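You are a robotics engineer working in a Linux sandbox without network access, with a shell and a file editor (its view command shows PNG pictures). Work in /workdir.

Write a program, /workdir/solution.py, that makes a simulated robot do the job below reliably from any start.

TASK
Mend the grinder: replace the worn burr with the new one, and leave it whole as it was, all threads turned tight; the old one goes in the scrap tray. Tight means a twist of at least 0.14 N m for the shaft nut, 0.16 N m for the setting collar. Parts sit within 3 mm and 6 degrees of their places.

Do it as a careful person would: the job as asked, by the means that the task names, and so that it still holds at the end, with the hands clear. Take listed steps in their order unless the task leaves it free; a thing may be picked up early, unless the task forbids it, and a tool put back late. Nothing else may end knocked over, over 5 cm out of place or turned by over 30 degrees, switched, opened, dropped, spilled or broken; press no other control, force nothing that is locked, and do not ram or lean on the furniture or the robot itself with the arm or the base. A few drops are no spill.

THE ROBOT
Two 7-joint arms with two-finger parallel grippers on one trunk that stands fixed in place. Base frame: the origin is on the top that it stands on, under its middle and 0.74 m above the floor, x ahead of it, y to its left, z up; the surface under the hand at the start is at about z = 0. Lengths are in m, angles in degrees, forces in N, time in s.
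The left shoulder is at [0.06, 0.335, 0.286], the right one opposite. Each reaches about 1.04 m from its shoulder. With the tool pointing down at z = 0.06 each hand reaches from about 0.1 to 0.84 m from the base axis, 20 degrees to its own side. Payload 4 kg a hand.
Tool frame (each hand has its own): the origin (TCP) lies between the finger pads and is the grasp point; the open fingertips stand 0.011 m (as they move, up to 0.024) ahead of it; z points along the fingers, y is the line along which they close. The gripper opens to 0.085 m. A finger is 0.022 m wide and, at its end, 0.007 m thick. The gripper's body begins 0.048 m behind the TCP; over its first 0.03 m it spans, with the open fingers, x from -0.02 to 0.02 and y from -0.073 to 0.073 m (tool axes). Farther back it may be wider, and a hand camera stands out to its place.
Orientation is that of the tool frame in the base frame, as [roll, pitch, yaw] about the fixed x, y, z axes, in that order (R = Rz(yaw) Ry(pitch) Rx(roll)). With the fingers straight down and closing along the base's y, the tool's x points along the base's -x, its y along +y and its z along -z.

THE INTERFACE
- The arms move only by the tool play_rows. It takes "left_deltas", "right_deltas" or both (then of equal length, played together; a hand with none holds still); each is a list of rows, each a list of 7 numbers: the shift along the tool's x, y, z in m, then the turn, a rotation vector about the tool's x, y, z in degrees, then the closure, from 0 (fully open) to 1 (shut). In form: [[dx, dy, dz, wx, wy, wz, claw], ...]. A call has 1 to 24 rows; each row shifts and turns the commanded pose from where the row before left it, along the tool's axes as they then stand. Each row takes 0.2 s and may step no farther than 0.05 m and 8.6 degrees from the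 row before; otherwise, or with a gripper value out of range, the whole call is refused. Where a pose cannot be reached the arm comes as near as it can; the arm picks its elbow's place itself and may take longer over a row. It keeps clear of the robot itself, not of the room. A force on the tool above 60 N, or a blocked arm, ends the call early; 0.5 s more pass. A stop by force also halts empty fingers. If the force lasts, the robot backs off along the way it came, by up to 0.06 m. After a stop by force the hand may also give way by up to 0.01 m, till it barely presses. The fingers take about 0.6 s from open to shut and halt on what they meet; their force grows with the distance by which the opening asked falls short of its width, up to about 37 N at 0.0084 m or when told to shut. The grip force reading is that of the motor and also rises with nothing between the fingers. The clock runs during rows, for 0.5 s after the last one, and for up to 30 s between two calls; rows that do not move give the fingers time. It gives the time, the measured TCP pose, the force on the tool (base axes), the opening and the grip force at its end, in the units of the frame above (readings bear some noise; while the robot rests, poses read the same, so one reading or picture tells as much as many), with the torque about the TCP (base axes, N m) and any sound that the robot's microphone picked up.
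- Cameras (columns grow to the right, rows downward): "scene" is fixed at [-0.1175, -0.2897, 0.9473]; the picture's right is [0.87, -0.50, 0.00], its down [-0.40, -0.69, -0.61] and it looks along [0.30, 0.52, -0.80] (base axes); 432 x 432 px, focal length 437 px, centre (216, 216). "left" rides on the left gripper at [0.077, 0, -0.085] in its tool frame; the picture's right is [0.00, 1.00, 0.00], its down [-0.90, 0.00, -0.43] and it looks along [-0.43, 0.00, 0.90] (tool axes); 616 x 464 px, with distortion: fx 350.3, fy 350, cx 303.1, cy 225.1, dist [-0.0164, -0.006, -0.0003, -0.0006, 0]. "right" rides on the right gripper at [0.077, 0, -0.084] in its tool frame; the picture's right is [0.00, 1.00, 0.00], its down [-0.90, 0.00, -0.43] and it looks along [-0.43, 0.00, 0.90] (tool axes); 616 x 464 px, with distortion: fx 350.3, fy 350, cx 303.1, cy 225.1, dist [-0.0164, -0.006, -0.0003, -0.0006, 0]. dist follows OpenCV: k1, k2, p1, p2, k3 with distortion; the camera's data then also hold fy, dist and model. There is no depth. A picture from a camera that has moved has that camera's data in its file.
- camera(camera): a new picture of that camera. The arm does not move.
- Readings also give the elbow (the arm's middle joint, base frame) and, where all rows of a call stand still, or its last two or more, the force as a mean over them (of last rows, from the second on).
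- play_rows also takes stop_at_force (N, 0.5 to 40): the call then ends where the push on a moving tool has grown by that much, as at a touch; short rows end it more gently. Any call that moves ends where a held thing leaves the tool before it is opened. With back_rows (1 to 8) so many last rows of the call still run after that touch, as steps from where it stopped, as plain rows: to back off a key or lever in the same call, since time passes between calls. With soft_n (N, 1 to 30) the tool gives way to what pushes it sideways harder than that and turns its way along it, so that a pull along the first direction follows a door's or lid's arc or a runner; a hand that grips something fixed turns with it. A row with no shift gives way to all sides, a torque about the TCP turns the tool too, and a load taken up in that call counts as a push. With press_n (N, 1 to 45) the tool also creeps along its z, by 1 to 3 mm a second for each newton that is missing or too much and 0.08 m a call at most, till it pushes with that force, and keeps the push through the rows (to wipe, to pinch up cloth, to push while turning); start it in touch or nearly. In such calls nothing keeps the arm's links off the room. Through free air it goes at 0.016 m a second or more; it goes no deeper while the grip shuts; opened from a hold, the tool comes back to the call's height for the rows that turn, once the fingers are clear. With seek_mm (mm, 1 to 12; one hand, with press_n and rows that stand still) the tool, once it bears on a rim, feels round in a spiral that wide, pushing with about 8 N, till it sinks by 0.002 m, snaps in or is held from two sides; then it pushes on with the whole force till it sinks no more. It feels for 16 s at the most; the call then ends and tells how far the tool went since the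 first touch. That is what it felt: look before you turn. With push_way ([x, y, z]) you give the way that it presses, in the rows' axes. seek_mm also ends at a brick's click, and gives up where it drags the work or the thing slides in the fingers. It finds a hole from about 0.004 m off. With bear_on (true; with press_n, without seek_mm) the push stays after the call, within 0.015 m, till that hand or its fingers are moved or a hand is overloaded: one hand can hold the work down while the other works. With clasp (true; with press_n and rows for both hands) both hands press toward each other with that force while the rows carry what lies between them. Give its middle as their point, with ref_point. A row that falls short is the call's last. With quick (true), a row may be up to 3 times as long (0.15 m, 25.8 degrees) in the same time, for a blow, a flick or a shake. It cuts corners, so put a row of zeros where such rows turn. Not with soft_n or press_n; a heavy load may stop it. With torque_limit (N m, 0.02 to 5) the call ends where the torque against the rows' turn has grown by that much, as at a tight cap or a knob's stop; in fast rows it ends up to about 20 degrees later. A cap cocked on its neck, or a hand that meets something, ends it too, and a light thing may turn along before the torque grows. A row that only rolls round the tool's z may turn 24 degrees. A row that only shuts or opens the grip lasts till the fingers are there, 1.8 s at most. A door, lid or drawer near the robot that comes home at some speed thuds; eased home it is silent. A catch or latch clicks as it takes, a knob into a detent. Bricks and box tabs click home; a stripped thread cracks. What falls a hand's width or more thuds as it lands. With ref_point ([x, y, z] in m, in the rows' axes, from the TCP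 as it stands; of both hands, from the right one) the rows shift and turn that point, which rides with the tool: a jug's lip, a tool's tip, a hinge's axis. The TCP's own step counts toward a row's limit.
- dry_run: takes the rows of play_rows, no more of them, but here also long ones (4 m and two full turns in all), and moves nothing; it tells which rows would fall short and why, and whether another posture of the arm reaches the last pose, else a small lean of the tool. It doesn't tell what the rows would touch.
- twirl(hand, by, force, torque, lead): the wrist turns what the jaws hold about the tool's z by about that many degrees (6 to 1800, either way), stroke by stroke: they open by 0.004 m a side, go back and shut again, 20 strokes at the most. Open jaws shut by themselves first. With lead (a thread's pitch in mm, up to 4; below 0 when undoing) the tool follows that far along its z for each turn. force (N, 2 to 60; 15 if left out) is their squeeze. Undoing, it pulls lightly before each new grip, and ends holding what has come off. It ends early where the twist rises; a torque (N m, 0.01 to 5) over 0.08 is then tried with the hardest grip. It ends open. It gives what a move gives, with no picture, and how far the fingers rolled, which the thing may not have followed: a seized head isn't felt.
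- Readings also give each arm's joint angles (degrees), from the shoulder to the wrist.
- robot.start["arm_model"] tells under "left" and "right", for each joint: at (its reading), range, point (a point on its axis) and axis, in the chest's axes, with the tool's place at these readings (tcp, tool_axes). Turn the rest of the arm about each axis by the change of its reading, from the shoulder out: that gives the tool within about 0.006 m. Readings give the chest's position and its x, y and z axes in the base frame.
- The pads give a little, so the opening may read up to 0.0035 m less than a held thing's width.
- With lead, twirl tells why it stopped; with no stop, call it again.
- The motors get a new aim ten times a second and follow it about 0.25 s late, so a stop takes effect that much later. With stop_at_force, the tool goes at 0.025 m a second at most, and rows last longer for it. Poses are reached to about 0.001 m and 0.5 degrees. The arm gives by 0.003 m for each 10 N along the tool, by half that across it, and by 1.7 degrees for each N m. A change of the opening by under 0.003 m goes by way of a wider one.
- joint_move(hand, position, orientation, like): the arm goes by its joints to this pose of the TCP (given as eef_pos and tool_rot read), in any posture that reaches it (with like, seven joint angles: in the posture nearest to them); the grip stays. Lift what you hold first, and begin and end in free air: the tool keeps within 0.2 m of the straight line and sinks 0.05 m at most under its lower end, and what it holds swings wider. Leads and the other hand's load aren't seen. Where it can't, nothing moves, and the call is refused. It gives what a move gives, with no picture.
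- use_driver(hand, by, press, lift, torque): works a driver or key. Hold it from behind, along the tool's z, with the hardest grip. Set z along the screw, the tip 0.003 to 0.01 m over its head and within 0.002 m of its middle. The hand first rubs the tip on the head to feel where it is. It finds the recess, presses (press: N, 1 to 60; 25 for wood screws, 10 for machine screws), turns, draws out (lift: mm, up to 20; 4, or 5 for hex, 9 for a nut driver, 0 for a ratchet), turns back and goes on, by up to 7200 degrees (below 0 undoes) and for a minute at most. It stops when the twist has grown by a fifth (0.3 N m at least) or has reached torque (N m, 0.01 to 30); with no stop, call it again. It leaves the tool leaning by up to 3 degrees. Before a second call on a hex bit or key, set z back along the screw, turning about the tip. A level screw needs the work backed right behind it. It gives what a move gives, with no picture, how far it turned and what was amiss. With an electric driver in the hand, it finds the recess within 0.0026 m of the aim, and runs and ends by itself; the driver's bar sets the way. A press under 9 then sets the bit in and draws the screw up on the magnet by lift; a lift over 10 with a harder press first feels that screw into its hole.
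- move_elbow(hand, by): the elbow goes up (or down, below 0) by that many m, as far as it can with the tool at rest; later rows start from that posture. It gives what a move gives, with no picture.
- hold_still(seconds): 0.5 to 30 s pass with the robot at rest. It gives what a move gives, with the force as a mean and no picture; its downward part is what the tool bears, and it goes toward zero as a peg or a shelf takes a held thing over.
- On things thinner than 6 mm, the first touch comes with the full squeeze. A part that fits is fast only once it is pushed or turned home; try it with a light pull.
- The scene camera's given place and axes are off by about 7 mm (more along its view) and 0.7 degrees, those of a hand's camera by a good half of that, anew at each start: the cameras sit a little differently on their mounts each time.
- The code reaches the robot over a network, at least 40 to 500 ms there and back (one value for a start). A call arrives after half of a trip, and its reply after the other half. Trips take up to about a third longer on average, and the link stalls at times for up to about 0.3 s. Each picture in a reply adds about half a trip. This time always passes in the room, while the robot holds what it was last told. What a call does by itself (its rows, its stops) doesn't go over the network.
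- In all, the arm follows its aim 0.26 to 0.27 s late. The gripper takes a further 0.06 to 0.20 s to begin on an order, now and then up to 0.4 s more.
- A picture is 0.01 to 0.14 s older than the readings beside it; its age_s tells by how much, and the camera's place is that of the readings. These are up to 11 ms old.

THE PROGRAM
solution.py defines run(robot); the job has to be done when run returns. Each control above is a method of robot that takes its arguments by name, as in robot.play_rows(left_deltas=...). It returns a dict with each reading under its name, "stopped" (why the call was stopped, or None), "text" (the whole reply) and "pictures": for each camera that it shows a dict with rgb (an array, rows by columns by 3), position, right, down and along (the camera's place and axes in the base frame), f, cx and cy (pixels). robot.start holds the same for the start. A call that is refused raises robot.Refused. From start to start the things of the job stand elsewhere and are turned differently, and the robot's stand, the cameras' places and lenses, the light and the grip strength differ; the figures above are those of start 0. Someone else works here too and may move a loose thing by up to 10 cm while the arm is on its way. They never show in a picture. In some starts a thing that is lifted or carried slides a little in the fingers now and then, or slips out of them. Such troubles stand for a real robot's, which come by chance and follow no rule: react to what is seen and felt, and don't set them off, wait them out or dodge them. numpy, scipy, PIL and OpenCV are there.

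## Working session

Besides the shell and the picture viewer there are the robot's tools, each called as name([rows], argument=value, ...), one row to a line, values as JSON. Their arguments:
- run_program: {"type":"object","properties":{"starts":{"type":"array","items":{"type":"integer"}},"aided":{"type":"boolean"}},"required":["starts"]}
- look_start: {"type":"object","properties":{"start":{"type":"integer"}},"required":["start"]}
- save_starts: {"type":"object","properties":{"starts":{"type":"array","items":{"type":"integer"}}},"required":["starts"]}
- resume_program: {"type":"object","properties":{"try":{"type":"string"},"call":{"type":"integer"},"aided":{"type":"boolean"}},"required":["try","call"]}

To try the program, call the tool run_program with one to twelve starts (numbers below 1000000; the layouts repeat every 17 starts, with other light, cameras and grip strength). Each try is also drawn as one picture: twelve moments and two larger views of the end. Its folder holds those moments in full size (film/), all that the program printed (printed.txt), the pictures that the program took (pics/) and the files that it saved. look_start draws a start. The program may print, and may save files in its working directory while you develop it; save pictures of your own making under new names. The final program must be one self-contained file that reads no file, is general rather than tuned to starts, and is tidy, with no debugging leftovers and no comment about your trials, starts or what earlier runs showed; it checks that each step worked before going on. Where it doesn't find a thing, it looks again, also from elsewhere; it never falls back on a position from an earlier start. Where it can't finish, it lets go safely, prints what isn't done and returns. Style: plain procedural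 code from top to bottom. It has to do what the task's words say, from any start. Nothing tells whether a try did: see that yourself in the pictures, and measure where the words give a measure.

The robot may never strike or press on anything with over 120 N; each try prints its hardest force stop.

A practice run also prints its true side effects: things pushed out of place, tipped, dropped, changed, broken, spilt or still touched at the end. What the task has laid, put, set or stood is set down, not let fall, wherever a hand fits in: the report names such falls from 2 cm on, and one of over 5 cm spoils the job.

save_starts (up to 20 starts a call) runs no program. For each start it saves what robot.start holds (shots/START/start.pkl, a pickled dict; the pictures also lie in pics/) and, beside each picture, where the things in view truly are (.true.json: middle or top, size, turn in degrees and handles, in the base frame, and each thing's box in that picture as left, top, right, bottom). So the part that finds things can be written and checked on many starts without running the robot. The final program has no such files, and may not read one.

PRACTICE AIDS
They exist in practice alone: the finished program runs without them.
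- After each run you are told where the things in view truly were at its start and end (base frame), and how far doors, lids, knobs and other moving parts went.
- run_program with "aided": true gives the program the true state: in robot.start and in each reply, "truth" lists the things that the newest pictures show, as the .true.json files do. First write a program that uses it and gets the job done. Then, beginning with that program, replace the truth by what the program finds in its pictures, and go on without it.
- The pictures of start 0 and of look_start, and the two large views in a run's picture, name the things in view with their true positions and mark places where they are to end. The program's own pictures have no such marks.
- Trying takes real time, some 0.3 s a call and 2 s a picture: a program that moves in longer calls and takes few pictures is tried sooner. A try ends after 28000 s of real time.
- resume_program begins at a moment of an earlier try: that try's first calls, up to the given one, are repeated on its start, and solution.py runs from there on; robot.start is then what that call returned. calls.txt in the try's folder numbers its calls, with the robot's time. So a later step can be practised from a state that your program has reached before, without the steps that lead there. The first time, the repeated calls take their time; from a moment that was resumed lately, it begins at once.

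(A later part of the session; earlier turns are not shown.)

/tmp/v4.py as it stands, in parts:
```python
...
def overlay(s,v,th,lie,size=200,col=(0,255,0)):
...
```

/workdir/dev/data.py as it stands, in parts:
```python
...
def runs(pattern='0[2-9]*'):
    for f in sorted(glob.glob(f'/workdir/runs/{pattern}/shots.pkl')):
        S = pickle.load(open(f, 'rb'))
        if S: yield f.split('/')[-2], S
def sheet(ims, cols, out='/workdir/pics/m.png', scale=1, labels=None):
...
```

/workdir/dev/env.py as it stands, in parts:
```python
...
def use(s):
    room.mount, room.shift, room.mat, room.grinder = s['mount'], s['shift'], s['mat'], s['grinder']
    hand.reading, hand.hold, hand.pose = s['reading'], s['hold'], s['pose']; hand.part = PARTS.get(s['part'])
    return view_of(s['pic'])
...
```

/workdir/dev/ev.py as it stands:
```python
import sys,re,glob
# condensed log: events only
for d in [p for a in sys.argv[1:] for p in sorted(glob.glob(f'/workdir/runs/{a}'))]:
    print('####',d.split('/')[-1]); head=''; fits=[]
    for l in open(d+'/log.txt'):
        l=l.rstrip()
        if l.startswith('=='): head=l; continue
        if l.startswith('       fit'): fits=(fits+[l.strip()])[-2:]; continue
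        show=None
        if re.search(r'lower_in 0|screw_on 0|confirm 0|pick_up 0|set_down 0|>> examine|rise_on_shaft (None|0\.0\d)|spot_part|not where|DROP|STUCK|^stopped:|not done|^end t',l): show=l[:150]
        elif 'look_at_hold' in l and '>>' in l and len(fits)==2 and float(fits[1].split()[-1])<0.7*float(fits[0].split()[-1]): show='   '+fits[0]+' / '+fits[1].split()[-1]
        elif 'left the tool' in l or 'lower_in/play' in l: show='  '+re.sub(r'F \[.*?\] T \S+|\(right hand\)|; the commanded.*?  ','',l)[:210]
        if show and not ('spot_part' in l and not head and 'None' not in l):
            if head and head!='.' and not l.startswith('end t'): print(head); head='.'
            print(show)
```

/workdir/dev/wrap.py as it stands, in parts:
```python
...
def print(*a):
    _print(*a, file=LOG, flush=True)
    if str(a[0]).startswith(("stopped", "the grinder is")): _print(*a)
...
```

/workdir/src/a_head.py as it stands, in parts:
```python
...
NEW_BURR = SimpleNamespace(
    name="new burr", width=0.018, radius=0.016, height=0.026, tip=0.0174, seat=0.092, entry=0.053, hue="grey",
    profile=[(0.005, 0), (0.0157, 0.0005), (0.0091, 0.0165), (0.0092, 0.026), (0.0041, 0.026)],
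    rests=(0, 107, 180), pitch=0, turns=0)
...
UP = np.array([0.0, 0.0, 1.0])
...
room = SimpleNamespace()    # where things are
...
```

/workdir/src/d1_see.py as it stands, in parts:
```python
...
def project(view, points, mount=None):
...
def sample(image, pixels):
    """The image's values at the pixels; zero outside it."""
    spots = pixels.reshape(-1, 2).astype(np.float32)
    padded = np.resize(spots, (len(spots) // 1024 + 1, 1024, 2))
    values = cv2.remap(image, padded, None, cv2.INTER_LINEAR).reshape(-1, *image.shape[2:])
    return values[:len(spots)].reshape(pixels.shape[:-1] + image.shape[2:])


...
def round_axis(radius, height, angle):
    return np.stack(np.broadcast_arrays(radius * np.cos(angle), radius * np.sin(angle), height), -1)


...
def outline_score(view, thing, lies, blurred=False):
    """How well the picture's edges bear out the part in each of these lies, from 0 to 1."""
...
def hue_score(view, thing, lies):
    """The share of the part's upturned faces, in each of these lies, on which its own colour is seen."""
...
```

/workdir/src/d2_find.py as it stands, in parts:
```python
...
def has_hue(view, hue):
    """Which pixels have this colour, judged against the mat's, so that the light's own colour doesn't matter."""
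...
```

run_program(starts=[500,501,502,503,504,505,506,507,508,509,510,511], aided=false)

```text
start 500: the program ran to its end; ended at 783 s after 346 calls; force stops 0; side effects: none; picture: runs/038_start500/film.png
truly, at the start (base frame, m): new burr middle [0.073, -0.071, 0.013], turned -88.0 degrees; bean throat middle [0.064, 0.13, 0.137], turned -90.0 degrees; setting collar middle [0.064, 0.13, 0.112], turned -90.0 degrees; scrap top [0.176, -0.193, 0.004], turned -77.0 degrees; grinder leaflet middle [0.237, 0.134, 0.133], turned -88.0 degrees
truly, at the end (base frame, m): new burr middle [0.073, -0.071, 0.013], turned -88.0 degrees; grinding ring middle [0.226, -0.45, 0.014], turned -91.0 degrees; bean throat middle [0.301, -0.149, 0.015], turned -90.0 degrees; setting collar middle [0.299, -0.324, 0.018], turned -142.0 degrees; worn burr middle [0.184, -0.19, 0.017], turned -22.0 degrees; scrap top [0.176, -0.193, 0.004], turned -77.0 degrees
stopped: no clear way for the hand

start 501: the program ran to its end; ended at 1218 s after 561 calls; force stops 0; side effects: none; picture: runs/038_start501/film.png
truly, at the start (base frame, m): new burr middle [0.024, 0.129, 0.013], turned -97.0 degrees; bean throat middle [0.064, 0.23, 0.137], turned -90.0 degrees; setting collar middle [0.064, 0.23, 0.112], turned -90.0 degrees; scrap top [0.17, -0.079, 0.004], turned -114.0 degrees; grinder leaflet middle [0.283, 0.288, 0.133], turned -106.0 degrees; scrap tray middle [0.17, -0.079, 0.014], turned -114.0 degrees
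truly, at the end (base frame, m): new burr middle [0.064, 0.23, 0.105], turned -127.0 degrees; feed worm middle [0.064, 0.23, 0.124], turned -109.0 degrees; grinding ring middle [0.064, 0.23, 0.106], turned 139.0 degrees; bean throat middle [0.064, 0.231, 0.137], turned -88.0 degrees; shaft nut middle [0.064, 0.23, 0.136], turned -98.0 degrees; setting collar middle [0.064, 0.23, 0.112], turned -67.0 degrees; worn burr middle [0.17, -0.078, 0.017], turned -75.0 degrees; scrap top [0.17, -0.079, 0.004], turned -114.0 degrees; grinder leaflet middle [0.283, 0.288, 0.133], turned -106.0 degrees; scrap tray middle [0.17, -0.079, 0.014], turned -114.0 degrees
the grinder is mended

start 502: the program ran to its end; ended at 945 s after 411 calls; force stops 0; side effects: none; picture: runs/038_start502/film.png
truly, at the start (base frame, m): new burr middle [0.171, 0.15, 0.013], turned -96.0 degrees; feed worm middle [0.164, 0.23, 0.124], turned -90.0 degrees; grinding ring middle [0.164, 0.23, 0.106], turned -90.0 degrees; bean throat middle [0.164, 0.23, 0.137], turned -90.0 degrees; shaft nut middle [0.164, 0.23, 0.136], turned -90.0 degrees; setting collar middle [0.164, 0.23, 0.112], turned -90.0 degrees; grinder leaflet middle [0.415, 0.238, 0.133], turned -97.0 degrees; scrap tray middle [0.155, -0.058, 0.014], turned -76.0 degrees
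truly, at the end (base frame, m): new burr middle [0.164, 0.23, 0.105], turned -44.0 degrees; feed worm middle [0.164, 0.229, 0.124], turned -86.0 degrees; grinding ring middle [0.164, 0.23, 0.106], turned -83.0 degrees; bean throat middle [0.164, 0.23, 0.137], turned -83.0 degrees; shaft nut middle [0.164, 0.23, 0.136], turned -64.0 degrees; setting collar middle [0.164, 0.23, 0.112], turned -134.0 degrees; worn burr middle [0.155, -0.057, 0.017], turned -67.0 degrees; grinder leaflet middle [0.415, 0.238, 0.133], turned -97.0 degrees; scrap tray middle [0.155, -0.058, 0.014], turned -76.0 degrees
the grinder is mended

start 503: the program ran to its end; ended at 964 s after 439 calls; force stops 0; side effects: none; picture: runs/038_start503/film.png
truly, at the start (base frame, m): new burr middle [0.174, 0.152, 0.013], turned -56.0 degrees; bean throat middle [0.164, 0.23, 0.137], turned -90.0 degrees; shaft nut middle [0.164, 0.23, 0.136], turned -90.0 degrees; setting collar middle [0.164, 0.23, 0.112], turned -90.0 degrees; scrap top [0.187, -0.065, 0.004], turned -66.0 degrees; grinder leaflet middle [0.326, 0.258, 0.133], turned -86.0 degrees
truly, at the end (base frame, m): new burr middle [0.164, 0.23, 0.105], turned -22.0 degrees; feed worm middle [0.164, 0.229, 0.124], turned -85.0 degrees; grinding ring middle [0.164, 0.23, 0.106], turned -83.0 degrees; bean throat middle [0.164, 0.229, 0.137], turned -93.0 degrees; shaft nut middle [0.164, 0.23, 0.136], turned 47.0 degrees; setting collar middle [0.164, 0.23, 0.112], turned 158.0 degrees; worn burr middle [0.188, -0.065, 0.017], turned -67.0 degrees; scrap top [0.187, -0.065, 0.004], turned -66.0 degrees; grinder leaflet middle [0.326, 0.258, 0.133], turned -86.0 degrees; scrap tray middle [0.187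, -0.065, 0.014], turned -66.0 degrees
the grinder is mended

start 504: the program ran to its end; ended at 1049 s after 479 calls; force stops 0; side effects: none; picture: runs/038_start504/film.png
truly, at the start (base frame, m): bean throat middle [0.164, 0.23, 0.137], turned -90.0 degrees; setting collar middle [0.164, 0.23, 0.112], turned -90.0 degrees; scrap top [0.159, -0.092, 0.004], turned -83.0 degrees; grinder leaflet middle [0.397, 0.356, 0.133], turned -102.0 degrees
truly, at the end (base frame, m): new burr middle [0.164, 0.23, 0.105], turned -67.0 degrees; feed worm middle [0.164, 0.23, 0.124], turned -98.0 degrees; grinding ring middle [0.164, 0.23, 0.106], turned -83.0 degrees; bean throat middle [0.165, 0.23, 0.137], turned -83.0 degrees; shaft nut middle [0.164, 0.23, 0.136], turned -11.0 degrees; setting collar middle [0.164, 0.23, 0.112], turned -133.0 degrees; grinder leaflet middle [0.397, 0.356, 0.133], turned -102.0 degrees; scrap tray middle [0.159, -0.092, 0.014], turned -83.0 degrees
the grinder is mended

start 505: the program ran to its end; ended at 918 s after 413 calls; force stops 0; side effects: none; picture: runs/038_start505/film.png
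truly, at the start (base frame, m): new burr middle [0.047, 0.14, 0.013], turned -100.0 degrees; bean throat middle [0.164, 0.23, 0.137], turned -90.0 degrees; shaft nut middle [0.164, 0.23, 0.136], turned -90.0 degrees; setting collar middle [0.164, 0.23, 0.112], turned -90.0 degrees; scrap top [0.172, -0.121, 0.004], turned -99.0 degrees; grinder leaflet middle [0.406, 0.255, 0.133], turned -101.0 degrees; scrap tray middle [0.172, -0.121, 0.014], turned -99.0 degrees
truly, at the end (base frame, m): new burr middle [0.165, 0.23, 0.105], turned -92.0 degrees; feed worm middle [0.164, 0.23, 0.124], turned -84.0 degrees; grinding ring middle [0.164, 0.23, 0.106], turned -83.0 degrees; bean throat middle [0.165, 0.23, 0.137], turned -78.0 degrees; shaft nut middle [0.164, 0.23, 0.136], turned -48.0 degrees; setting collar middle [0.164, 0.23, 0.112], turned -31.0 degrees; worn burr middle [0.171, -0.123, 0.017], turned -80.0 degrees; scrap top [0.172, -0.121, 0.004], turned -98.0 degrees; grinder leaflet middle [0.406, 0.255, 0.133], turned -101.0 degrees
the grinder is mended

start 506: the program ran to its end; ended at 1018 s after 453 calls; force stops 0; side effects: none; picture: runs/038_start506/film.png
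truly, at the start (base frame, m): new burr middle [0.12, 0.075, 0.013], turned -72.0 degrees; bean throat middle [0.114, 0.23, 0.137], turned -90.0 degrees; shaft nut middle [0.114, 0.23, 0.136], turned -90.0 degrees; setting collar middle [0.114, 0.23, 0.112], turned -90.0 degrees; scrap top [0.198, -0.063, 0.004], turned -61.0 degrees; grinder leaflet middle [0.358, 0.33, 0.133], turned -94.0 degrees; scrap tray middle [0.198, -0.063, 0.014], turned -61.0 degrees
truly, at the end (base frame, m): new burr middle [0.114, 0.229, 0.105], turned -113.0 degrees; feed worm middle [0.113, 0.23, 0.124], turned -92.0 degrees; grinding ring middle [0.114, 0.229, 0.106], turned -91.0 degrees; bean throat middle [0.114, 0.23, 0.137], turned -90.0 degrees; shaft nut middle [0.114, 0.23, 0.136], turned -116.0 degrees; setting collar middle [0.114, 0.23, 0.112], turned -24.0 degrees; worn burr middle [0.196, -0.063, 0.017], turned -156.0 degrees; scrap top [0.198, -0.063, 0.004], turned -61.0 degrees; grinder leaflet middle [0.358, 0.33, 0.133], turned -94.0 degrees; scrap tray middle [0.198, -0.063, 0.014], turned -61.0 degrees
the grinder is mended

start 507: the program ran to its end; ended at 1035 s after 452 calls; force stops 0; side effects: none; picture: runs/038_start507/film.png
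truly, at the start (base frame, m): new burr middle [0.119, 0.033, 0.013], turned -62.0 degrees; bean throat middle [0.164, 0.18, 0.137], turned -90.0 degrees; shaft nut middle [0.164, 0.18, 0.136], turned -90.0 degrees; setting collar middle [0.164, 0.18, 0.112], turned -90.0 degrees; scrap top [0.212, -0.139, 0.004], turned -132.0 degrees; grinder leaflet middle [0.419, 0.223, 0.133], turned -91.0 degrees; scrap tray middle [0.212, -0.139, 0.014], turned -132.0 degrees
truly, at the end (base frame, m): new burr middle [0.164, 0.18, 0.105], turned -85.0 degrees; feed worm middle [0.164, 0.18, 0.124], turned -73.0 degrees; grinding ring middle [0.164, 0.18, 0.106], turned -83.0 degrees; bean throat middle [0.164, 0.18, 0.137], turned -82.0 degrees; shaft nut middle [0.164, 0.18, 0.136], turned 85.0 degrees; setting collar middle [0.164, 0.18, 0.112], turned -134.0 degrees; worn burr middle [0.21, -0.142, 0.017], turned -93.0 degrees; scrap top [0.212, -0.139, 0.004], turned -132.0 degrees; grinder leaflet middle [0.419, 0.223, 0.133], turned -91.0 degrees; scrap tray middle [0.212, -0.139, 0.014], turned -132.0 degrees
the grinder is mended

start 508: the program ran to its end; ended at 929 s after 417 calls; force stops 0; side effects: none; picture: runs/038_start508/film.png
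truly, at the start (base frame, m): new burr middle [0.042, 0.145, 0.013], turned -67.0 degrees; bean throat middle [0.164, 0.23, 0.137], turned -90.0 degrees; shaft nut middle [0.164, 0.23, 0.136], turned -90.0 degrees; setting collar middle [0.164, 0.23, 0.112], turned -90.0 degrees; scrap top [0.177, -0.057, 0.004], turned -79.0 degrees; grinder leaflet middle [0.357, 0.322, 0.133], turned -88.0 degrees; scrap tray middle [0.177, -0.057, 0.014], turned -79.0 degrees
truly, at the end (base frame, m): new burr middle [0.164, 0.23, 0.105], turned -129.0 degrees; feed worm middle [0.165, 0.23, 0.124], turned -83.0 degrees; grinding ring middle [0.164, 0.23, 0.106], turned -83.0 degrees; bean throat middle [0.164, 0.23, 0.137], turned -83.0 degrees; shaft nut middle [0.164, 0.23, 0.136], turned -63.0 degrees; setting collar middle [0.164, 0.23, 0.112], turned -27.0 degrees; worn burr middle [0.178, -0.056, 0.017], turned -82.0 degrees; scrap top [0.177, -0.057, 0.004], turned -79.0 degrees; grinder leaflet middle [0.357, 0.322, 0.133], turned -88.0 degrees; scrap tray middle [0.177, -0.057, 0.014], turned -79.0 degrees
the grinder is mended

start 509: the program ran to its end; ended at 867 s after 402 calls; force stops 0; side effects: none; picture: runs/038_start509/film.png
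truly, at the start (base frame, m): new burr middle [0.144, 0.127, 0.013], turned -94.0 degrees; bean throat middle [0.164, 0.23, 0.137], turned -90.0 degrees; shaft nut middle [0.164, 0.23, 0.136], turned -90.0 degrees; setting collar middle [0.164, 0.23, 0.112], turned -90.0 degrees; scrap top [0.158, -0.065, 0.004], turned -99.0 degrees; grinder leaflet middle [0.405, 0.279, 0.133], turned -91.0 degrees
truly, at the end (base frame, m): new burr middle [0.165, 0.23, 0.105], turned -72.0 degrees; feed worm middle [0.164, 0.23, 0.124], turned -85.0 degrees; grinding ring middle [0.164, 0.23, 0.106], turned -82.0 degrees; bean throat middle [0.164, 0.229, 0.137], turned -83.0 degrees; shaft nut middle [0.164, 0.23, 0.136], turned -55.0 degrees; setting collar middle [0.164, 0.23, 0.112], turned -136.0 degrees; worn burr middle [0.158, -0.065, 0.017], turned -97.0 degrees; scrap top [0.158, -0.065, 0.004], turned -99.0 degrees; grinder leaflet middle [0.405, 0.279, 0.133], turned -91.0 degrees; scrap tray middle [0.158, -0.065, 0.014], turned -99.0 degrees
the grinder is mended

start 510: the program ran to its end; ended at 853 s after 394 calls; force stops 0; side effects: none; picture: runs/038_start510/film.png
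truly, at the start (base frame, m): bean throat middle [0.164, 0.23, 0.137], turned -90.0 degrees; shaft nut middle [0.164, 0.23, 0.136], turned -90.0 degrees; setting collar middle [0.164, 0.23, 0.112], turned -90.0 degrees; scrap top [0.197, -0.072, 0.004], turned -87.0 degrees; grinder leaflet middle [0.358, 0.356, 0.133], turned -80.0 degrees; scrap tray middle [0.197, -0.072, 0.014], turned -87.0 degrees
truly, at the end (base frame, m): new burr middle [0.164, 0.23, 0.105], turned -164.0 degrees; feed worm middle [0.165, 0.23, 0.124], turned -84.0 degrees; grinding ring middle [0.164, 0.23, 0.106], turned -82.0 degrees; bean throat middle [0.164, 0.23, 0.137], turned -83.0 degrees; shaft nut middle [0.164, 0.23, 0.136], turned -58.0 degrees; setting collar middle [0.164, 0.23, 0.112], turned -135.0 degrees; worn burr middle [0.195, -0.073, 0.017], turned -80.0 degrees; scrap top [0.197, -0.072, 0.004], turned -87.0 degrees; grinder leaflet middle [0.358, 0.356, 0.133], turned -80.0 degrees; scrap tray middle [0.197, -0.072, 0.014], turned -87.0 degrees
the grinder is mended

start 511: the program ran to its end; ended at 875 s after 401 calls; force stops 0; side effects: none; picture: runs/038_start511/film.png
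truly, at the start (base frame, m): new burr middle [0.23, 0.115, 0.013], turned -119.0 degrees; bean throat middle [0.164, 0.23, 0.137], turned -90.0 degrees; shaft nut middle [0.164, 0.23, 0.136], turned -90.0 degrees; setting collar middle [0.164, 0.23, 0.112], turned -90.0 degrees; scrap top [0.148, -0.095, 0.004], turned -72.0 degrees; grinder leaflet middle [0.399, 0.31, 0.133], turned -95.0 degrees
truly, at the end (base frame, m): new burr middle [0.164, 0.23, 0.105], turned -112.0 degrees; feed worm middle [0.164, 0.23, 0.124], turned -83.0 degrees; grinding ring middle [0.164, 0.23, 0.106], turned -83.0 degrees; bean throat middle [0.164, 0.23, 0.137], turned -83.0 degrees; shaft nut middle [0.164, 0.23, 0.136], turned 56.0 degrees; setting collar middle [0.164, 0.23, 0.112], turned -27.0 degrees; worn burr middle [0.147, -0.092, 0.017], turned -67.0 degrees; scrap top [0.148, -0.095, 0.004], turned -72.0 degrees; grinder leaflet middle [0.399, 0.31, 0.133], turned -95.0 degrees; scrap tray middle [0.148, -0.095, 0.014], turned -72.0 degrees
the grinder is mended
```

```bash
cd /workdir && python3 dev/ev.py '038*' | cut -c1-220 | head -120
```

```text
#### 038_start500
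== put_together new burr call 202 t 488.0
    >> confirm 0.0
    >> pick_up 0.0
    >> spot_part [ 0.0725 -0.07    0.    ]
    >> examine 0.29 [0.0729, -0.0711, 0.0, 0.0, 0.0]
    >> spot_part [ 0.0725 -0.07    0.    ]
    >> examine 0.18 [0.0728, -0.0711, 0.0, 0.0, 0.0]
    >> spot_part [ 0.0725 -0.07    0.    ]
    >> examine 0.09 [0.0729, -0.0711, 0.0, 0.0, 0.0]
    >> spot_part [ 0.0725 -0.07    0.    ]
    >> examine -0.02 [0.0728, -0.0709, 0.0, 0.0, 0.0]
    >> spot_part [ 0.0725 -0.07    0.    ]
    >> examine -0.12 [0.0731, -0.0711, 0.0, 0.0, 0.0]
    >> spot_part [0.105  0.0725 0.    ]
    >> examine 0.13 [0.108, 0.0784, 0.0164, -162.6707, 107.0]
    >> spot_part [ 0.105  -0.2975  0.    ]
    >> examine 0.00 None
    >> spot_part [ 0.0725 -0.07    0.    ]
    >> examine -0.22 [0.0729, -0.0708, 0.0, 0.0, 0.0]
    >> spot_part [-0.135  -0.0975  0.    ]
    >> examine 0.05 [-0.1303, -0.1211, 0.0164, 128.604, 107.0]
    >> spot_part [-0.155 -0.395  0.   ]
    >> examine 0.05 [-0.1683, -0.3954, 0.0164, 71.5165, 107.0]
    >> pick_up 0.0
STUCK the new burr is nowhere to be seen
the new burr is not where it should be; taking it up again
STUCK no clear way for the hand
the new burr is not where it should be; taking it up again
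STUCK no clear way for the hand
stopped: no clear way for the hand
not done: put on the new burr, put on the feed worm, put on the shaft nut, put on the grinding ring, put on the setting collar, put on the bean throat
end t 782.9 calls 346 strokes -91.5 16.5 axis [0.06408031 0.12997528]
#### 038_start501
== take_apart setting collar call 51 t 80.0
   fit 1 [-0.1  0.8 -3.8  0.  -0.1] tilt 0 score 0.49 / 0.30
== put_together grinding ring call 415 t 928.5
    >> pick_up 0.0
    >> spot_part [0.08   0.0475 0.    ]
    >> examine 0.56 [0.0782, 0.0476, 0.0, 0.0, 0.0]
   fit 1 [ 0.1  0.2 -4.   0.  -1.4] tilt 0 score 0.45 / 0.26
end t 1218.4 calls 561 strokes -102.0 -48.0 axis [0.06405981 0.2299193 ]
#### 038_start502
end t 945.0 calls 411 strokes -91.5 16.5 axis [0.16399739 0.23002943]
#### 038_start503
== put_together new burr call 205 t 471.1
   fit 1 [ 0.3 -0.1 -3.5  0.   0. ] tilt 0 score 0.41 / 0.11
== put_together setting collar call 342 t 759.6
    >> confirm 0.0
    >> pick_up 0.0
    >> spot_part [0.085 0.065 0.   ]
    >> examine 0.54 [0.0861, 0.0645, 0.0, 0.0, 0.0]
end t 963.4 calls 439 strokes -91.5 16.5 axis [0.16402766 0.23007653]
#### 038_start504
== put_together shaft nut call 241 t 514.5
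the shaft nut is not where it should be; taking it up again
    >> rise_on_shaft None
    >> spot_part [0.3725 0.0025 0.    ]
    >> examine 0.68 [0.3724, 0.0022, 0.0, 0.0, 0.0]
  289 put_together/fit/travel/go 24 t 585.2 [0.3833, -0.0057, 0.0737] [179.9, 9.8, -45.0]  w 0.0 stopped in row 1 : the held thing left the tool; the commanded pose is now the measured one
the shaft nut is not where it should be; taking it up again
    >> rise_on_shaft None
    >> spot_part [0.475  0.0625 0.    ]
    >> examine 0.60 [0.4738, 0.0617, 0.0, 0.0, 0.0]
end t 1049.3 calls 479 strokes -91.5 16.5 axis [0.16409396 0.22999766]
#### 038_start505
end t 917.8 calls 413 strokes -91.5 16.5 axis [0.16406733 0.22994193]
#### 038_start506
== put_together setting collar call 351 t 770.5
    >> confirm 0.0
    >> pick_up 0.0
    >> spot_part [ 0.4325 -0.035   0.    ]
    >> examine 0.62 [0.4316, -0.0362, 0.0, 0.0, 0.0]
end t 1017.6 calls 453 strokes -102.0 -18.0 axis [0.11400962 0.22994171]
#### 038_start507
== put_together shaft nut call 233 t 538.8
  244 put_together/fit/travel/go 24 t 558.7 [0.1805, 0.1717, 0.2136] [-179.9, 10.2, -37.8]  w 0.0 stopped in row 24 : the held thing left the tool; the commanded pose is now the measured one
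the shaft nut is not where it should be; taking it up again
    >> rise_on_shaft None
    >> spot_part None
    >> spot_part [0.2575 0.06   0.    ]
    >> examine 0.67 [0.259, 0.06, 0.0, 0.0, 0.0]
== put_together setting collar call 377 t 856.0
   fit 1 [-0.4  0.3 -8.8  0.   1.5] tilt 0 score 0.43 / 0.04
end t 1035.3 calls 452 strokes -91.5 16.5 axis [0.16398827 0.18003805]
#### 038_start508
== put_together new burr call 199 t 459.6
    >> confirm 0.0
    >> pick_up 0.0
    >> spot_part [0.0825 0.07   0.    ]
    >> examine 0.39 [0.083, 0.0692, 0.0, 0.0, 0.0]
end t 928.5 calls 417 strokes -91.5 16.5 axis [0.16406873 0.23013647]
#### 038_start509
end t 867.2 calls 402 strokes -91.5 16.5 axis [0.16406818 0.23008776]
#### 038_start510
end t 853.1 calls 394 strokes -91.5 16.5 axis [0.16399815 0.23002686]
#### 038_start511
end t 875.1 calls 401 strokes -91.5 16.5 axis [0.16401692 0.2299817 ]
```

```bash
cd /workdir && tail -60 runs/038_start500/log.txt | cut -c1-240; cat runs/038_start500/printed.txt
```

```text
306 fetch/search/look_round/go 24 t 699.1 [0.2172, -0.1539, 0.3511] [-180.0, 2.7, -64.6] F [0.0, -0.8, 0.6] T -0.01 w 0.0851   
307 fetch/search/look_round/go 8 t 701.4 [0.2602, -0.1805, 0.4005] [179.9, 0.0, -90.1] F [-0.3, -0.5, -0.5] T 0.03 w 0.0851   
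308 fetch/search/look_round/look camera []
    >> spot_part [-0.135  -0.0975  0.    ]   
309 examine/first_route/route_to/reachable dry_run every row is in reach
310 search/examine/examine/go 24 t 714.6 [-0.0981, -0.1119, 0.1411] [180.0, 9.2, -44.2] F [-0.8, 0.9, 0.5] T 0.02 w 0.0851   
311 search/examine/examine/go 3 t 715.8 [-0.1295, -0.1046, 0.1192] [-180.0, 10.1, -40.1] F [0.4, -0.2, 0.5] T -0.04 w 0.0851   
312 search/examine/examine/look camera []
       fit 1 [-3.1 10.6  0.   0.   0. ] tilt 0 score 0.02
       fit 1 [ 17.1 -23.6   0.  128.6   0. ] tilt 107 score 0.05
       fit 1 [-11.4 -14.    0.    0.    0. ] tilt 180 score 0.04
    >> examine 0.05 [-0.1303, -0.1211, 0.0164, 128.604, 107.0]
313 search/look_round/route_to/reachable dry_run every row is in reach
314 fetch/search/look_round/go 24 t 722.5 [0.2381, -0.1901, 0.3771] [179.9, 0.8, 80.0] F [-0.5, -0.5, -0.2] T 0.02 w 0.0851   
315 fetch/search/look_round/go 3 t 723.7 [0.2695, -0.1991, 0.3999] [-179.9, 0.2, 89.9] F [0.4, 0.3, 0.4] T -0.01 w 0.0851   
316 fetch/search/look_round/look camera []
    >> spot_part [-0.155 -0.395  0.   ]   
317 examine/first_route/route_to/reachable dry_run right hand would fall short: row 5, 6, 7, 8, 9, 10 (row 5: the arm would meet the robot's body; short by 0.032 m and 15.0 degrees; another posture of 
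318 examine/first_route/route_to/reachable dry_run right hand would fall short: row 6, 7, 8, 9, 10, 11 (row 6: the arm would meet the robot's body; short by 0.032 m and 14.0 degrees; another posture of
319 examine/first_route/route_to/reachable dry_run right hand would fall short: row 7, 8, 9, 10, 11 (row 7: the arm would meet the robot's body; short by 0.062 m and 21.0 degrees; another posture of th
320 examine/first_route/route_to/reachable dry_run right hand would fall short: row 7, 8, 9, 10, 11 (row 7: the arm would meet the robot's body; short by 0.061 m and 20.0 degrees; another posture of th
321 examine/first_route/route_to/reachable dry_run right hand would fall short: row 6, 7, 8, 9, 10, 11 (row 6: the arm would meet the robot's body; short by 0.033 m and 16.0 degrees; another posture of
322 examine/first_route/route_to/reachable dry_run right hand would fall short: row 6, 7, 8, 9, 10, 11 (row 6: the arm would meet the robot's body; short by 0.028 m and 13.0 degrees; another posture of
323 examine/first_route/route_to/reachable dry_run right hand would fall short: row 6, 7, 8, 9, 10, 11 (row 6: the arm would meet the robot's body; short by 0.007 m and 3.0 degrees; another posture of 
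324 examine/first_route/route_to/reachable dry_run right hand would fall short: row 7 (row 7: the arm would meet the robot's body; short by 0.061 m and 23.0 degrees; another posture of the arm reaches 
325 examine/first_route/route_to/reachable dry_run right hand would fall short: row 6, 7, 8, 9, 10 (row 6: the arm would meet the robot's body; short by 0.093 m and 21.0 degrees; another posture of the
326 examine/first_route/route_to/reachable dry_run right hand would fall short: row 6, 7, 8, 9, 10 (row 6: the arm would meet the robot's body; short by 0.073 m and 15.0 degrees; another posture of the
327 examine/first_route/route_to/reachable dry_run right hand would fall short: row 7 (row 7: the arm would meet the robot's body; short by 0.082 m and 14.0 degrees; another posture of the arm reaches 
328 examine/first_route/route_to/reachable dry_run right hand would fall short: row 5, 6, 7, 8, 9, 10 (row 5: the arm would meet the robot's body; short by 0.012 m and 3.0 degrees; another posture of t
329 examine/first_route/route_to/reachable dry_run right hand would fall short: row 7, 8, 9, 10 (row 7: the arm would meet the robot's body; short by 0.209 m and 34.0 degrees; another posture of the ar
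330 examine/first_route/route_to/reachable dry_run right hand would fall short: row 6, 7, 8, 9, 10, 11 (row 6: the arm would meet the robot's body; short by 0.041 m and 21.0 degrees; another posture of
331 examine/first_route/route_to/reachable dry_run right hand would fall short: row 6, 7, 8, 9, 10, 11 (row 6: the arm would meet the robot's body; short by 0.031 m and 16.0 degrees; another posture of
332 examine/first_route/route_to/reachable dry_run every row is in reach
333 search/examine/examine/go 24 t 743.6 [0.1464, -0.3055, 0.3596] [180.0, 3.9, -5.8] F [-0.5, -0.2, 0.5] T 0.02 w 0.0851   
334 search/examine/examine/go 24 t 753.0 [-0.0548, -0.3641, 0.3507] [180.0, 7.7, -105.9] F [0.2, -0.2, -0.3] T -0.01 w 0.0851   
335 search/examine/examine/go 17 t 757.1 [-0.1626, -0.3972, 0.1194] [-179.8, 10.1, -160.1] F [-0.3, -0.3, 1.0] T 0.0 w 0.0851   
336 search/examine/examine/look camera []
337 examine/first_route/route_to/reachable dry_run every row is in reach
338 search/examine/examine/go 18 t 761.7 [-0.1539, -0.402, 0.1202] [-179.9, 10.3, -79.8] F [0.5, -0.1, 0.0] T -0.01 w 0.0851   
339 search/examine/examine/look camera []
       fit 2 [-6.9 -1.5  0.   0.   0. ] tilt 0 score 0.04
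       fit 2 [-0.9 -0.4  0.  71.5  0. ] tilt 107 score 0.05
       fit 2 [-8.9  9.8  0.   0.   0. ] tilt 180 score 0.04
    >> examine 0.05 [-0.1683, -0.3954, 0.0164, 71.5165, 107.0]
340 fetch/pick_up/set_opening 1 t 764.1 [-0.1537, -0.4025, 0.1201] [180.0, 10.3, -79.9] F [-0.1, 0.0, 0.1] T -0.02 w 0.0519   
    >> pick_up 0.0   
341 fetch/search/go 1 t 769.2 [-0.1537, -0.4025, 0.1201] [179.8, 9.8, -79.9] F [-0.1, -0.4, 0.6] T 0.02 w 0.0519   
342 fetch/search/look_round/set_opening 1 t 770.6 [-0.1537, -0.4024, 0.1201] [179.8, 9.8, -79.9] F [0.2, -0.2, 0.3] T -0.02 w 0.0851   
STUCK the new burr is nowhere to be seen
the new burr is not where it should be; taking it up again
343 take_again/set_opening 1 t 778.0 [-0.1537, -0.4026, 0.1196] [-180.0, 10.2, -80.3] F [0.3, 0.9, 0.0] T 0.0 w 0.0279   
STUCK no clear way for the hand
the new burr is not where it should be; taking it up again
344 take_again/set_opening 1 t 779.5 [-0.1539, -0.4037, 0.1196] [-180.0, 10.2, -80.3] F [0.1, 0.8, -0.2] T 0.03 w 0.0279   
STUCK no clear way for the hand
345 let_go_safely/release/set_opening 1 t 781.5 [-0.1536, -0.4033, 0.1198] [179.9, 10.0, -79.9] F [-0.6, -0.5, 0.2] T -0.01 w 0.0379   
346 let_go_safely 4 t 782.9 [-0.1552, -0.403, 0.2518] [179.8, 9.8, -79.9] F [0.2, -0.3, -0.2] T -0.04 w 0.0379   
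stopped: no clear way for the hand
not done: put on the new burr, put on the feed worm, put on the shaft nut, put on the grinding ring, put on the setting collar, put on the bean throat
end t 782.9 calls 346 strokes -91.5 16.5 axis [0.06408031 0.12997528]
stopped: no clear way for the hand
```

```bash
cd /workdir && grep -n "== put_together new burr" -A45 runs/038_start500/log.txt | cut -c1-200; grep -n "spot_part" runs/038_start500/log.txt | head -3
```

```text
251:== put_together new burr call 202 t 488.0
252-203 fetch/pick_up/set_opening 1 t 489.2 [0.193, -0.1842, 0.0908] [-180.0, 9.6, 30.0] F [-0.1, 0.0, 0.8] T 0.02 w 0.0522   
253-204 pick_up/first_route/route_to/reachable dry_run every row is in reach
254-205 fetch/pick_up/go 18 t 493.7 [0.0809, -0.0775, 0.0895] [179.9, 9.9, -29.9] F [1.5, 0.2, 0.4] T 0.02 w 0.0522   
255-206 fetch/pick_up/confirm/look camera []
256-       fit 1 [ 3.5 -1.2  0.   0.   0. ] tilt 0 score 0.29
257-    >> confirm 0.0   
258-    >> pick_up 0.0   
259-207 fetch/search/go 1 t 494.8 [0.0825, -0.0763, 0.1203] [-179.9, 9.9, -29.8] F [-0.2, 0.3, -0.1] T 0.02 w 0.0522   
260-208 fetch/search/look_round/set_opening 1 t 496.2 [0.0796, -0.0753, 0.1202] [-180.0, 9.9, -29.8] F [-0.8, 0.3, -0.1] T -0.01 w 0.0851   
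261-209 search/look_round/route_to/reachable dry_run every row is in reach
262-210 fetch/search/look_round/go 10 t 499.0 [0.069, -0.0702, 0.2714] [-179.9, 0.3, -37.8] F [0.2, -0.2, 0.0] T -0.02 w 0.0851   
263-211 fetch/search/look_round/look camera []
264-    >> spot_part [ 0.0725 -0.07    0.    ]   
265-212 examine/first_route/route_to/reachable dry_run every row is in reach
266-213 search/examine/examine/go 10 t 502.5 [0.0787, -0.0737, 0.1176] [179.8, 10.1, -40.0] F [-0.3, 1.4, -0.2] T 0.01 w 0.0851   
267-214 search/examine/examine/look camera []
268-215 examine/first_route/route_to/reachable dry_run every row is in reach
269-216 search/examine/examine/go 24 t 508.3 [0.0728, -0.0641, 0.1297] [-180.0, 10.0, 74.9] F [-0.3, 0.0, 0.8] T 0.03 w 0.0851   
270-217 search/examine/examine/go 6 t 510.2 [0.0707, -0.0623, 0.1192] [-179.8, 10.1, 99.8] F [0.3, 0.2, 0.0] T 0.01 w 0.0851   
271-218 search/examine/examine/look camera []
272-219 examine/first_route/route_to/reachable dry_run every row is in reach
273-220 search/examine/examine/go 18 t 514.8 [0.0791, -0.0677, 0.1942] [-179.8, 10.0, 20.1] F [0.2, -0.4, -0.3] T -0.03 w 0.0851   
274-221 search/examine/examine/look camera []
275-       fit 3 [ 0.4 -1.1  0.   0.   0. ] tilt 0 score 0.29
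276-       fit 3 [  26.6    5.2    0.  -176.3    0. ] tilt 107 score 0.13
277-       fit 3 [ 8.  -4.8  0.   0.   0. ] tilt 180 score 0.08
278-    >> examine 0.29 [0.0729, -0.0711, 0.0, 0.0, 0.0]
279-222 search/look_round/route_to/reachable dry_run every row is in reach
280-223 fetch/search/look_round/go 10 t 519.3 [0.0696, -0.0699, 0.2694] [179.8, 0.1, 52.6] F [0.2, 0.6, 0.6] T -0.01 w 0.0851   
281-224 fetch/search/look_round/look camera []
282-    >> spot_part [ 0.0725 -0.07    0.    ]   
283-225 examine/first_route/route_to/reachable dry_run every row is in reach
284-226 search/examine/examine/go 22 t 526.2 [0.0802, -0.0761, 0.1201] [179.8, 10.0, -40.2] F [0.2, -0.8, 0.3] T -0.01 w 0.0851   
285-227 search/examine/examine/look camera []
286-228 examine/first_route/route_to/reachable dry_run every row is in reach
287-229 search/examine/examine/go 24 t 532.0 [0.0716, -0.0642, 0.1301] [179.9, 9.9, 75.3] F [0.4, -0.3, -0.8] T -0.02 w 0.0851   
288-230 search/examine/examine/go 6 t 533.8 [0.0712, -0.0613, 0.1188] [-179.9, 10.0, 100.1] F [-0.1, -0.5, 0.1] T -0.04 w 0.0851   
289-231 search/examine/examine/look camera []
290-232 examine/first_route/route_to/reachable dry_run every row is in reach
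291-233 search/examine/examine/go 18 t 538.4 [0.0791, -0.0675, 0.1953] [-179.9, 9.9, 19.9] F [0.1, 0.0, -0.7] T -0.03 w 0.0851   
292-234 search/examine/examine/look camera []
293-       fit 3 [ 0.3 -1.1  0.   0.   0. ] tilt 0 score 0.28
294-       fit 3 [  27.3    2.     0.  -166.1    0. ] tilt 107 score 0.13
295-       fit 3 [ 8.3 -4.7  0.   0.   0. ] tilt 180 score 0.07
296-    >> examine 0.18 [0.0728, -0.0711, 0.0, 0.0, 0.0]
23:    >> spot_part [ 0.07 -0.07  0.  ]   
264:    >> spot_part [ 0.0725 -0.07    0.    ]   
282:    >> spot_part [ 0.0725 -0.07    0.    ]   
```

```bash
cd /workdir && cat dev/data.py; cat /tmp/v4.py
```

```text
import glob, pickle, numpy as np, cv2
def runs(pattern='0[2-9]*'):
    for f in sorted(glob.glob(f'/workdir/runs/{pattern}/shots.pkl')):
        S = pickle.load(open(f, 'rb'))
        if S: yield f.split('/')[-2], S
def sheet(ims, cols, out='/workdir/pics/m.png', scale=1, labels=None):
    ims = [cv2.resize(np.ascontiguousarray(i), None, fx=scale, fy=scale, interpolation=cv2.INTER_AREA if scale < 1 else cv2.INTER_CUBIC) for i in ims]
    H, W = max(i.shape[0] for i in ims), max(i.shape[1] for i in ims)
    M = np.zeros((H * ((len(ims) + cols - 1) // cols), W * cols, 3), 'u1')
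    for k, i in enumerate(ims):
        if i.ndim == 2: i = np.dstack([i] * 3)
        i = i.copy()
        if labels: cv2.putText(i, str(labels[k]), (2, 11), 0, 0.4, (255, 255, 0), 1)
        M[k // cols * H:k // cols * H + i.shape[0], k % cols * W:k % cols * W + i.shape[1]] = i
    cv2.imwrite(out, M[..., ::-1])
exec(open('/workdir/dev/env.py').read())
import time
def overlay(s,v,th,lie,size=200,col=(0,255,0)):
    c=middle_of(th,lie); d=np.linalg.norm(camera_of(v)[0]-c); R=int(350*th.radius*1.9/d); p=np.round(project(v,c)).astype(int).clip([0,0],[615,463])
    im=np.pad(s['pic']['rgb'],((R,R),(R,R),(0,0)))[p[1]:p[1]+2*R,p[0]:p[0]+2*R]
    im=(255*(cv2.resize(im,(size,size),interpolation=cv2.INTER_CUBIC)/255)**0.7).astype('u1')
    T=turn_of(lie)
    for cur,seen in outline(th,((camera_of(v)[0]-lie[:3])@T)[None]):
        for q in project(v,lie[:3]+cur[0]@T.T)[np.broadcast_to(seen,cur.shape[:2])[0]>0.3]:
            cv2.circle(im,tuple(np.round((q-p+R+0.5)*size/(2*R)-0.5).astype(int).tolist()),1,col,-1)
    return im
if __name__=='__main__':
  ims=[];lab=[];items=[]
  for n,S in runs('034*'):
    for s in S:
        t=tr(s,s['watch'])
        if t and s['tag'].endswith('truth') and 0<t['centre'][2]<0.05:
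            v=use(s); c=np.array(t['centre']); d=np.linalg.norm(camera_of(v)[0]-c)
            if d<0.25 and (t['tilt']>0 or n[-1] in '04' and d<0.2): items.append((t['name'],t['tilt'],n,s,c,d))
  items.sort(key=lambda x:(x[0][-4:],x[1]))
  for name,tilt,n,s,c,d in items:
    v=use(s); th=PARTS[name]; t0=time.time()
    res=[best_lie([v],th,resting(th,c*[1,1,0]+[0.005,-0.004,0],0,r),[0.012,0.012,0,180*(0<r<180),0]) for r in th.rests]
    k=int(np.argmax([r[1] for r in res])); lie=res[k][0]
    print(n[-3:],name,tilt,round(d,2),[round(float(r[1]),2) for r in res],np.round((middle_of(th,lie)-c)*1e3,1),np.round(lie[3:]),round(time.time()-t0,1))
    ims.append(overlay(s,v,th,lie)); lab.append(f'{n[-3:]} {name[-6:]} {tilt} {lie[4]:.0f} {res[k][1]:.2f}')
  sheet(ims,8,labels=lab)
```

```bash
cd /workdir && cat > /tmp/a.py <<'E'
exec(open('/tmp/v4.py').read().split("if __name__")[0])
for n,S in runs('038_start500'):
    ims=[]
    for s in S:
        if s['n'] in (206,214,218,221):
            v=use(s); lie=np.array([0.0729,-0.0711,0,0,0])
            print(s['n'],outline_score(v,NEW_BURR,lie[None]),hue_score(v,NEW_BURR,lie[None]),room.mat)
            p=np.round(project(v,lie[:3]+0.013*UP)).astype(int)
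            raw=np.pad(s['pic']['rgb'],((90,90),(90,90),(0,0)))[p[1]:p[1]+180,p[0]:p[0]+180]
            m=np.pad(has_hue(v,'grey'),90)[p[1]:p[1]+180,p[0]:p[0]+180]
            ims+= [cv2.resize(raw,(300,300)),overlay(s,v,NEW_BURR,lie,300),cv2.resize((m*255).astype('u1'),(300,300))]
            print(np.round(sample(v.colour,project(v,lie[:3]+round_axis(0.007,0.026,np.arange(4)*1.5)))[:,:]-[*room.mat,0],2))
    sheet(ims,3)
E
python3 /tmp/a.py
```

```text
206 [0.28491448] [1.] [-0.07967282  0.08939151]
[[ 0.16 -0.09  4.13]
 [ 0.13 -0.1   4.22]
 [ 0.14 -0.1   4.28]
 [ 0.17 -0.13  4.36]]
214 [0.32274158] [1.] [-0.07967282  0.08939151]
[[ 0.15 -0.11  4.42]
 [ 0.14 -0.11  4.41]
 [ 0.14 -0.08  4.34]
 [ 0.16 -0.1   4.41]]
218 [0.00212456] [0.49224854] [-0.07967282  0.08939151]
[[0.11 0.01 3.65]
 [0.1  0.01 3.59]
 [0.09 0.01 3.63]
 [0.1  0.01 3.73]]
221 [0.53508099] [1.] [-0.07967282  0.08939151]
[[ 0.14 -0.11  5.05]
 [ 0.13 -0.11  4.99]
 [ 0.13 -0.11  5.03]
 [ 0.13 -0.11  5.14]]
```

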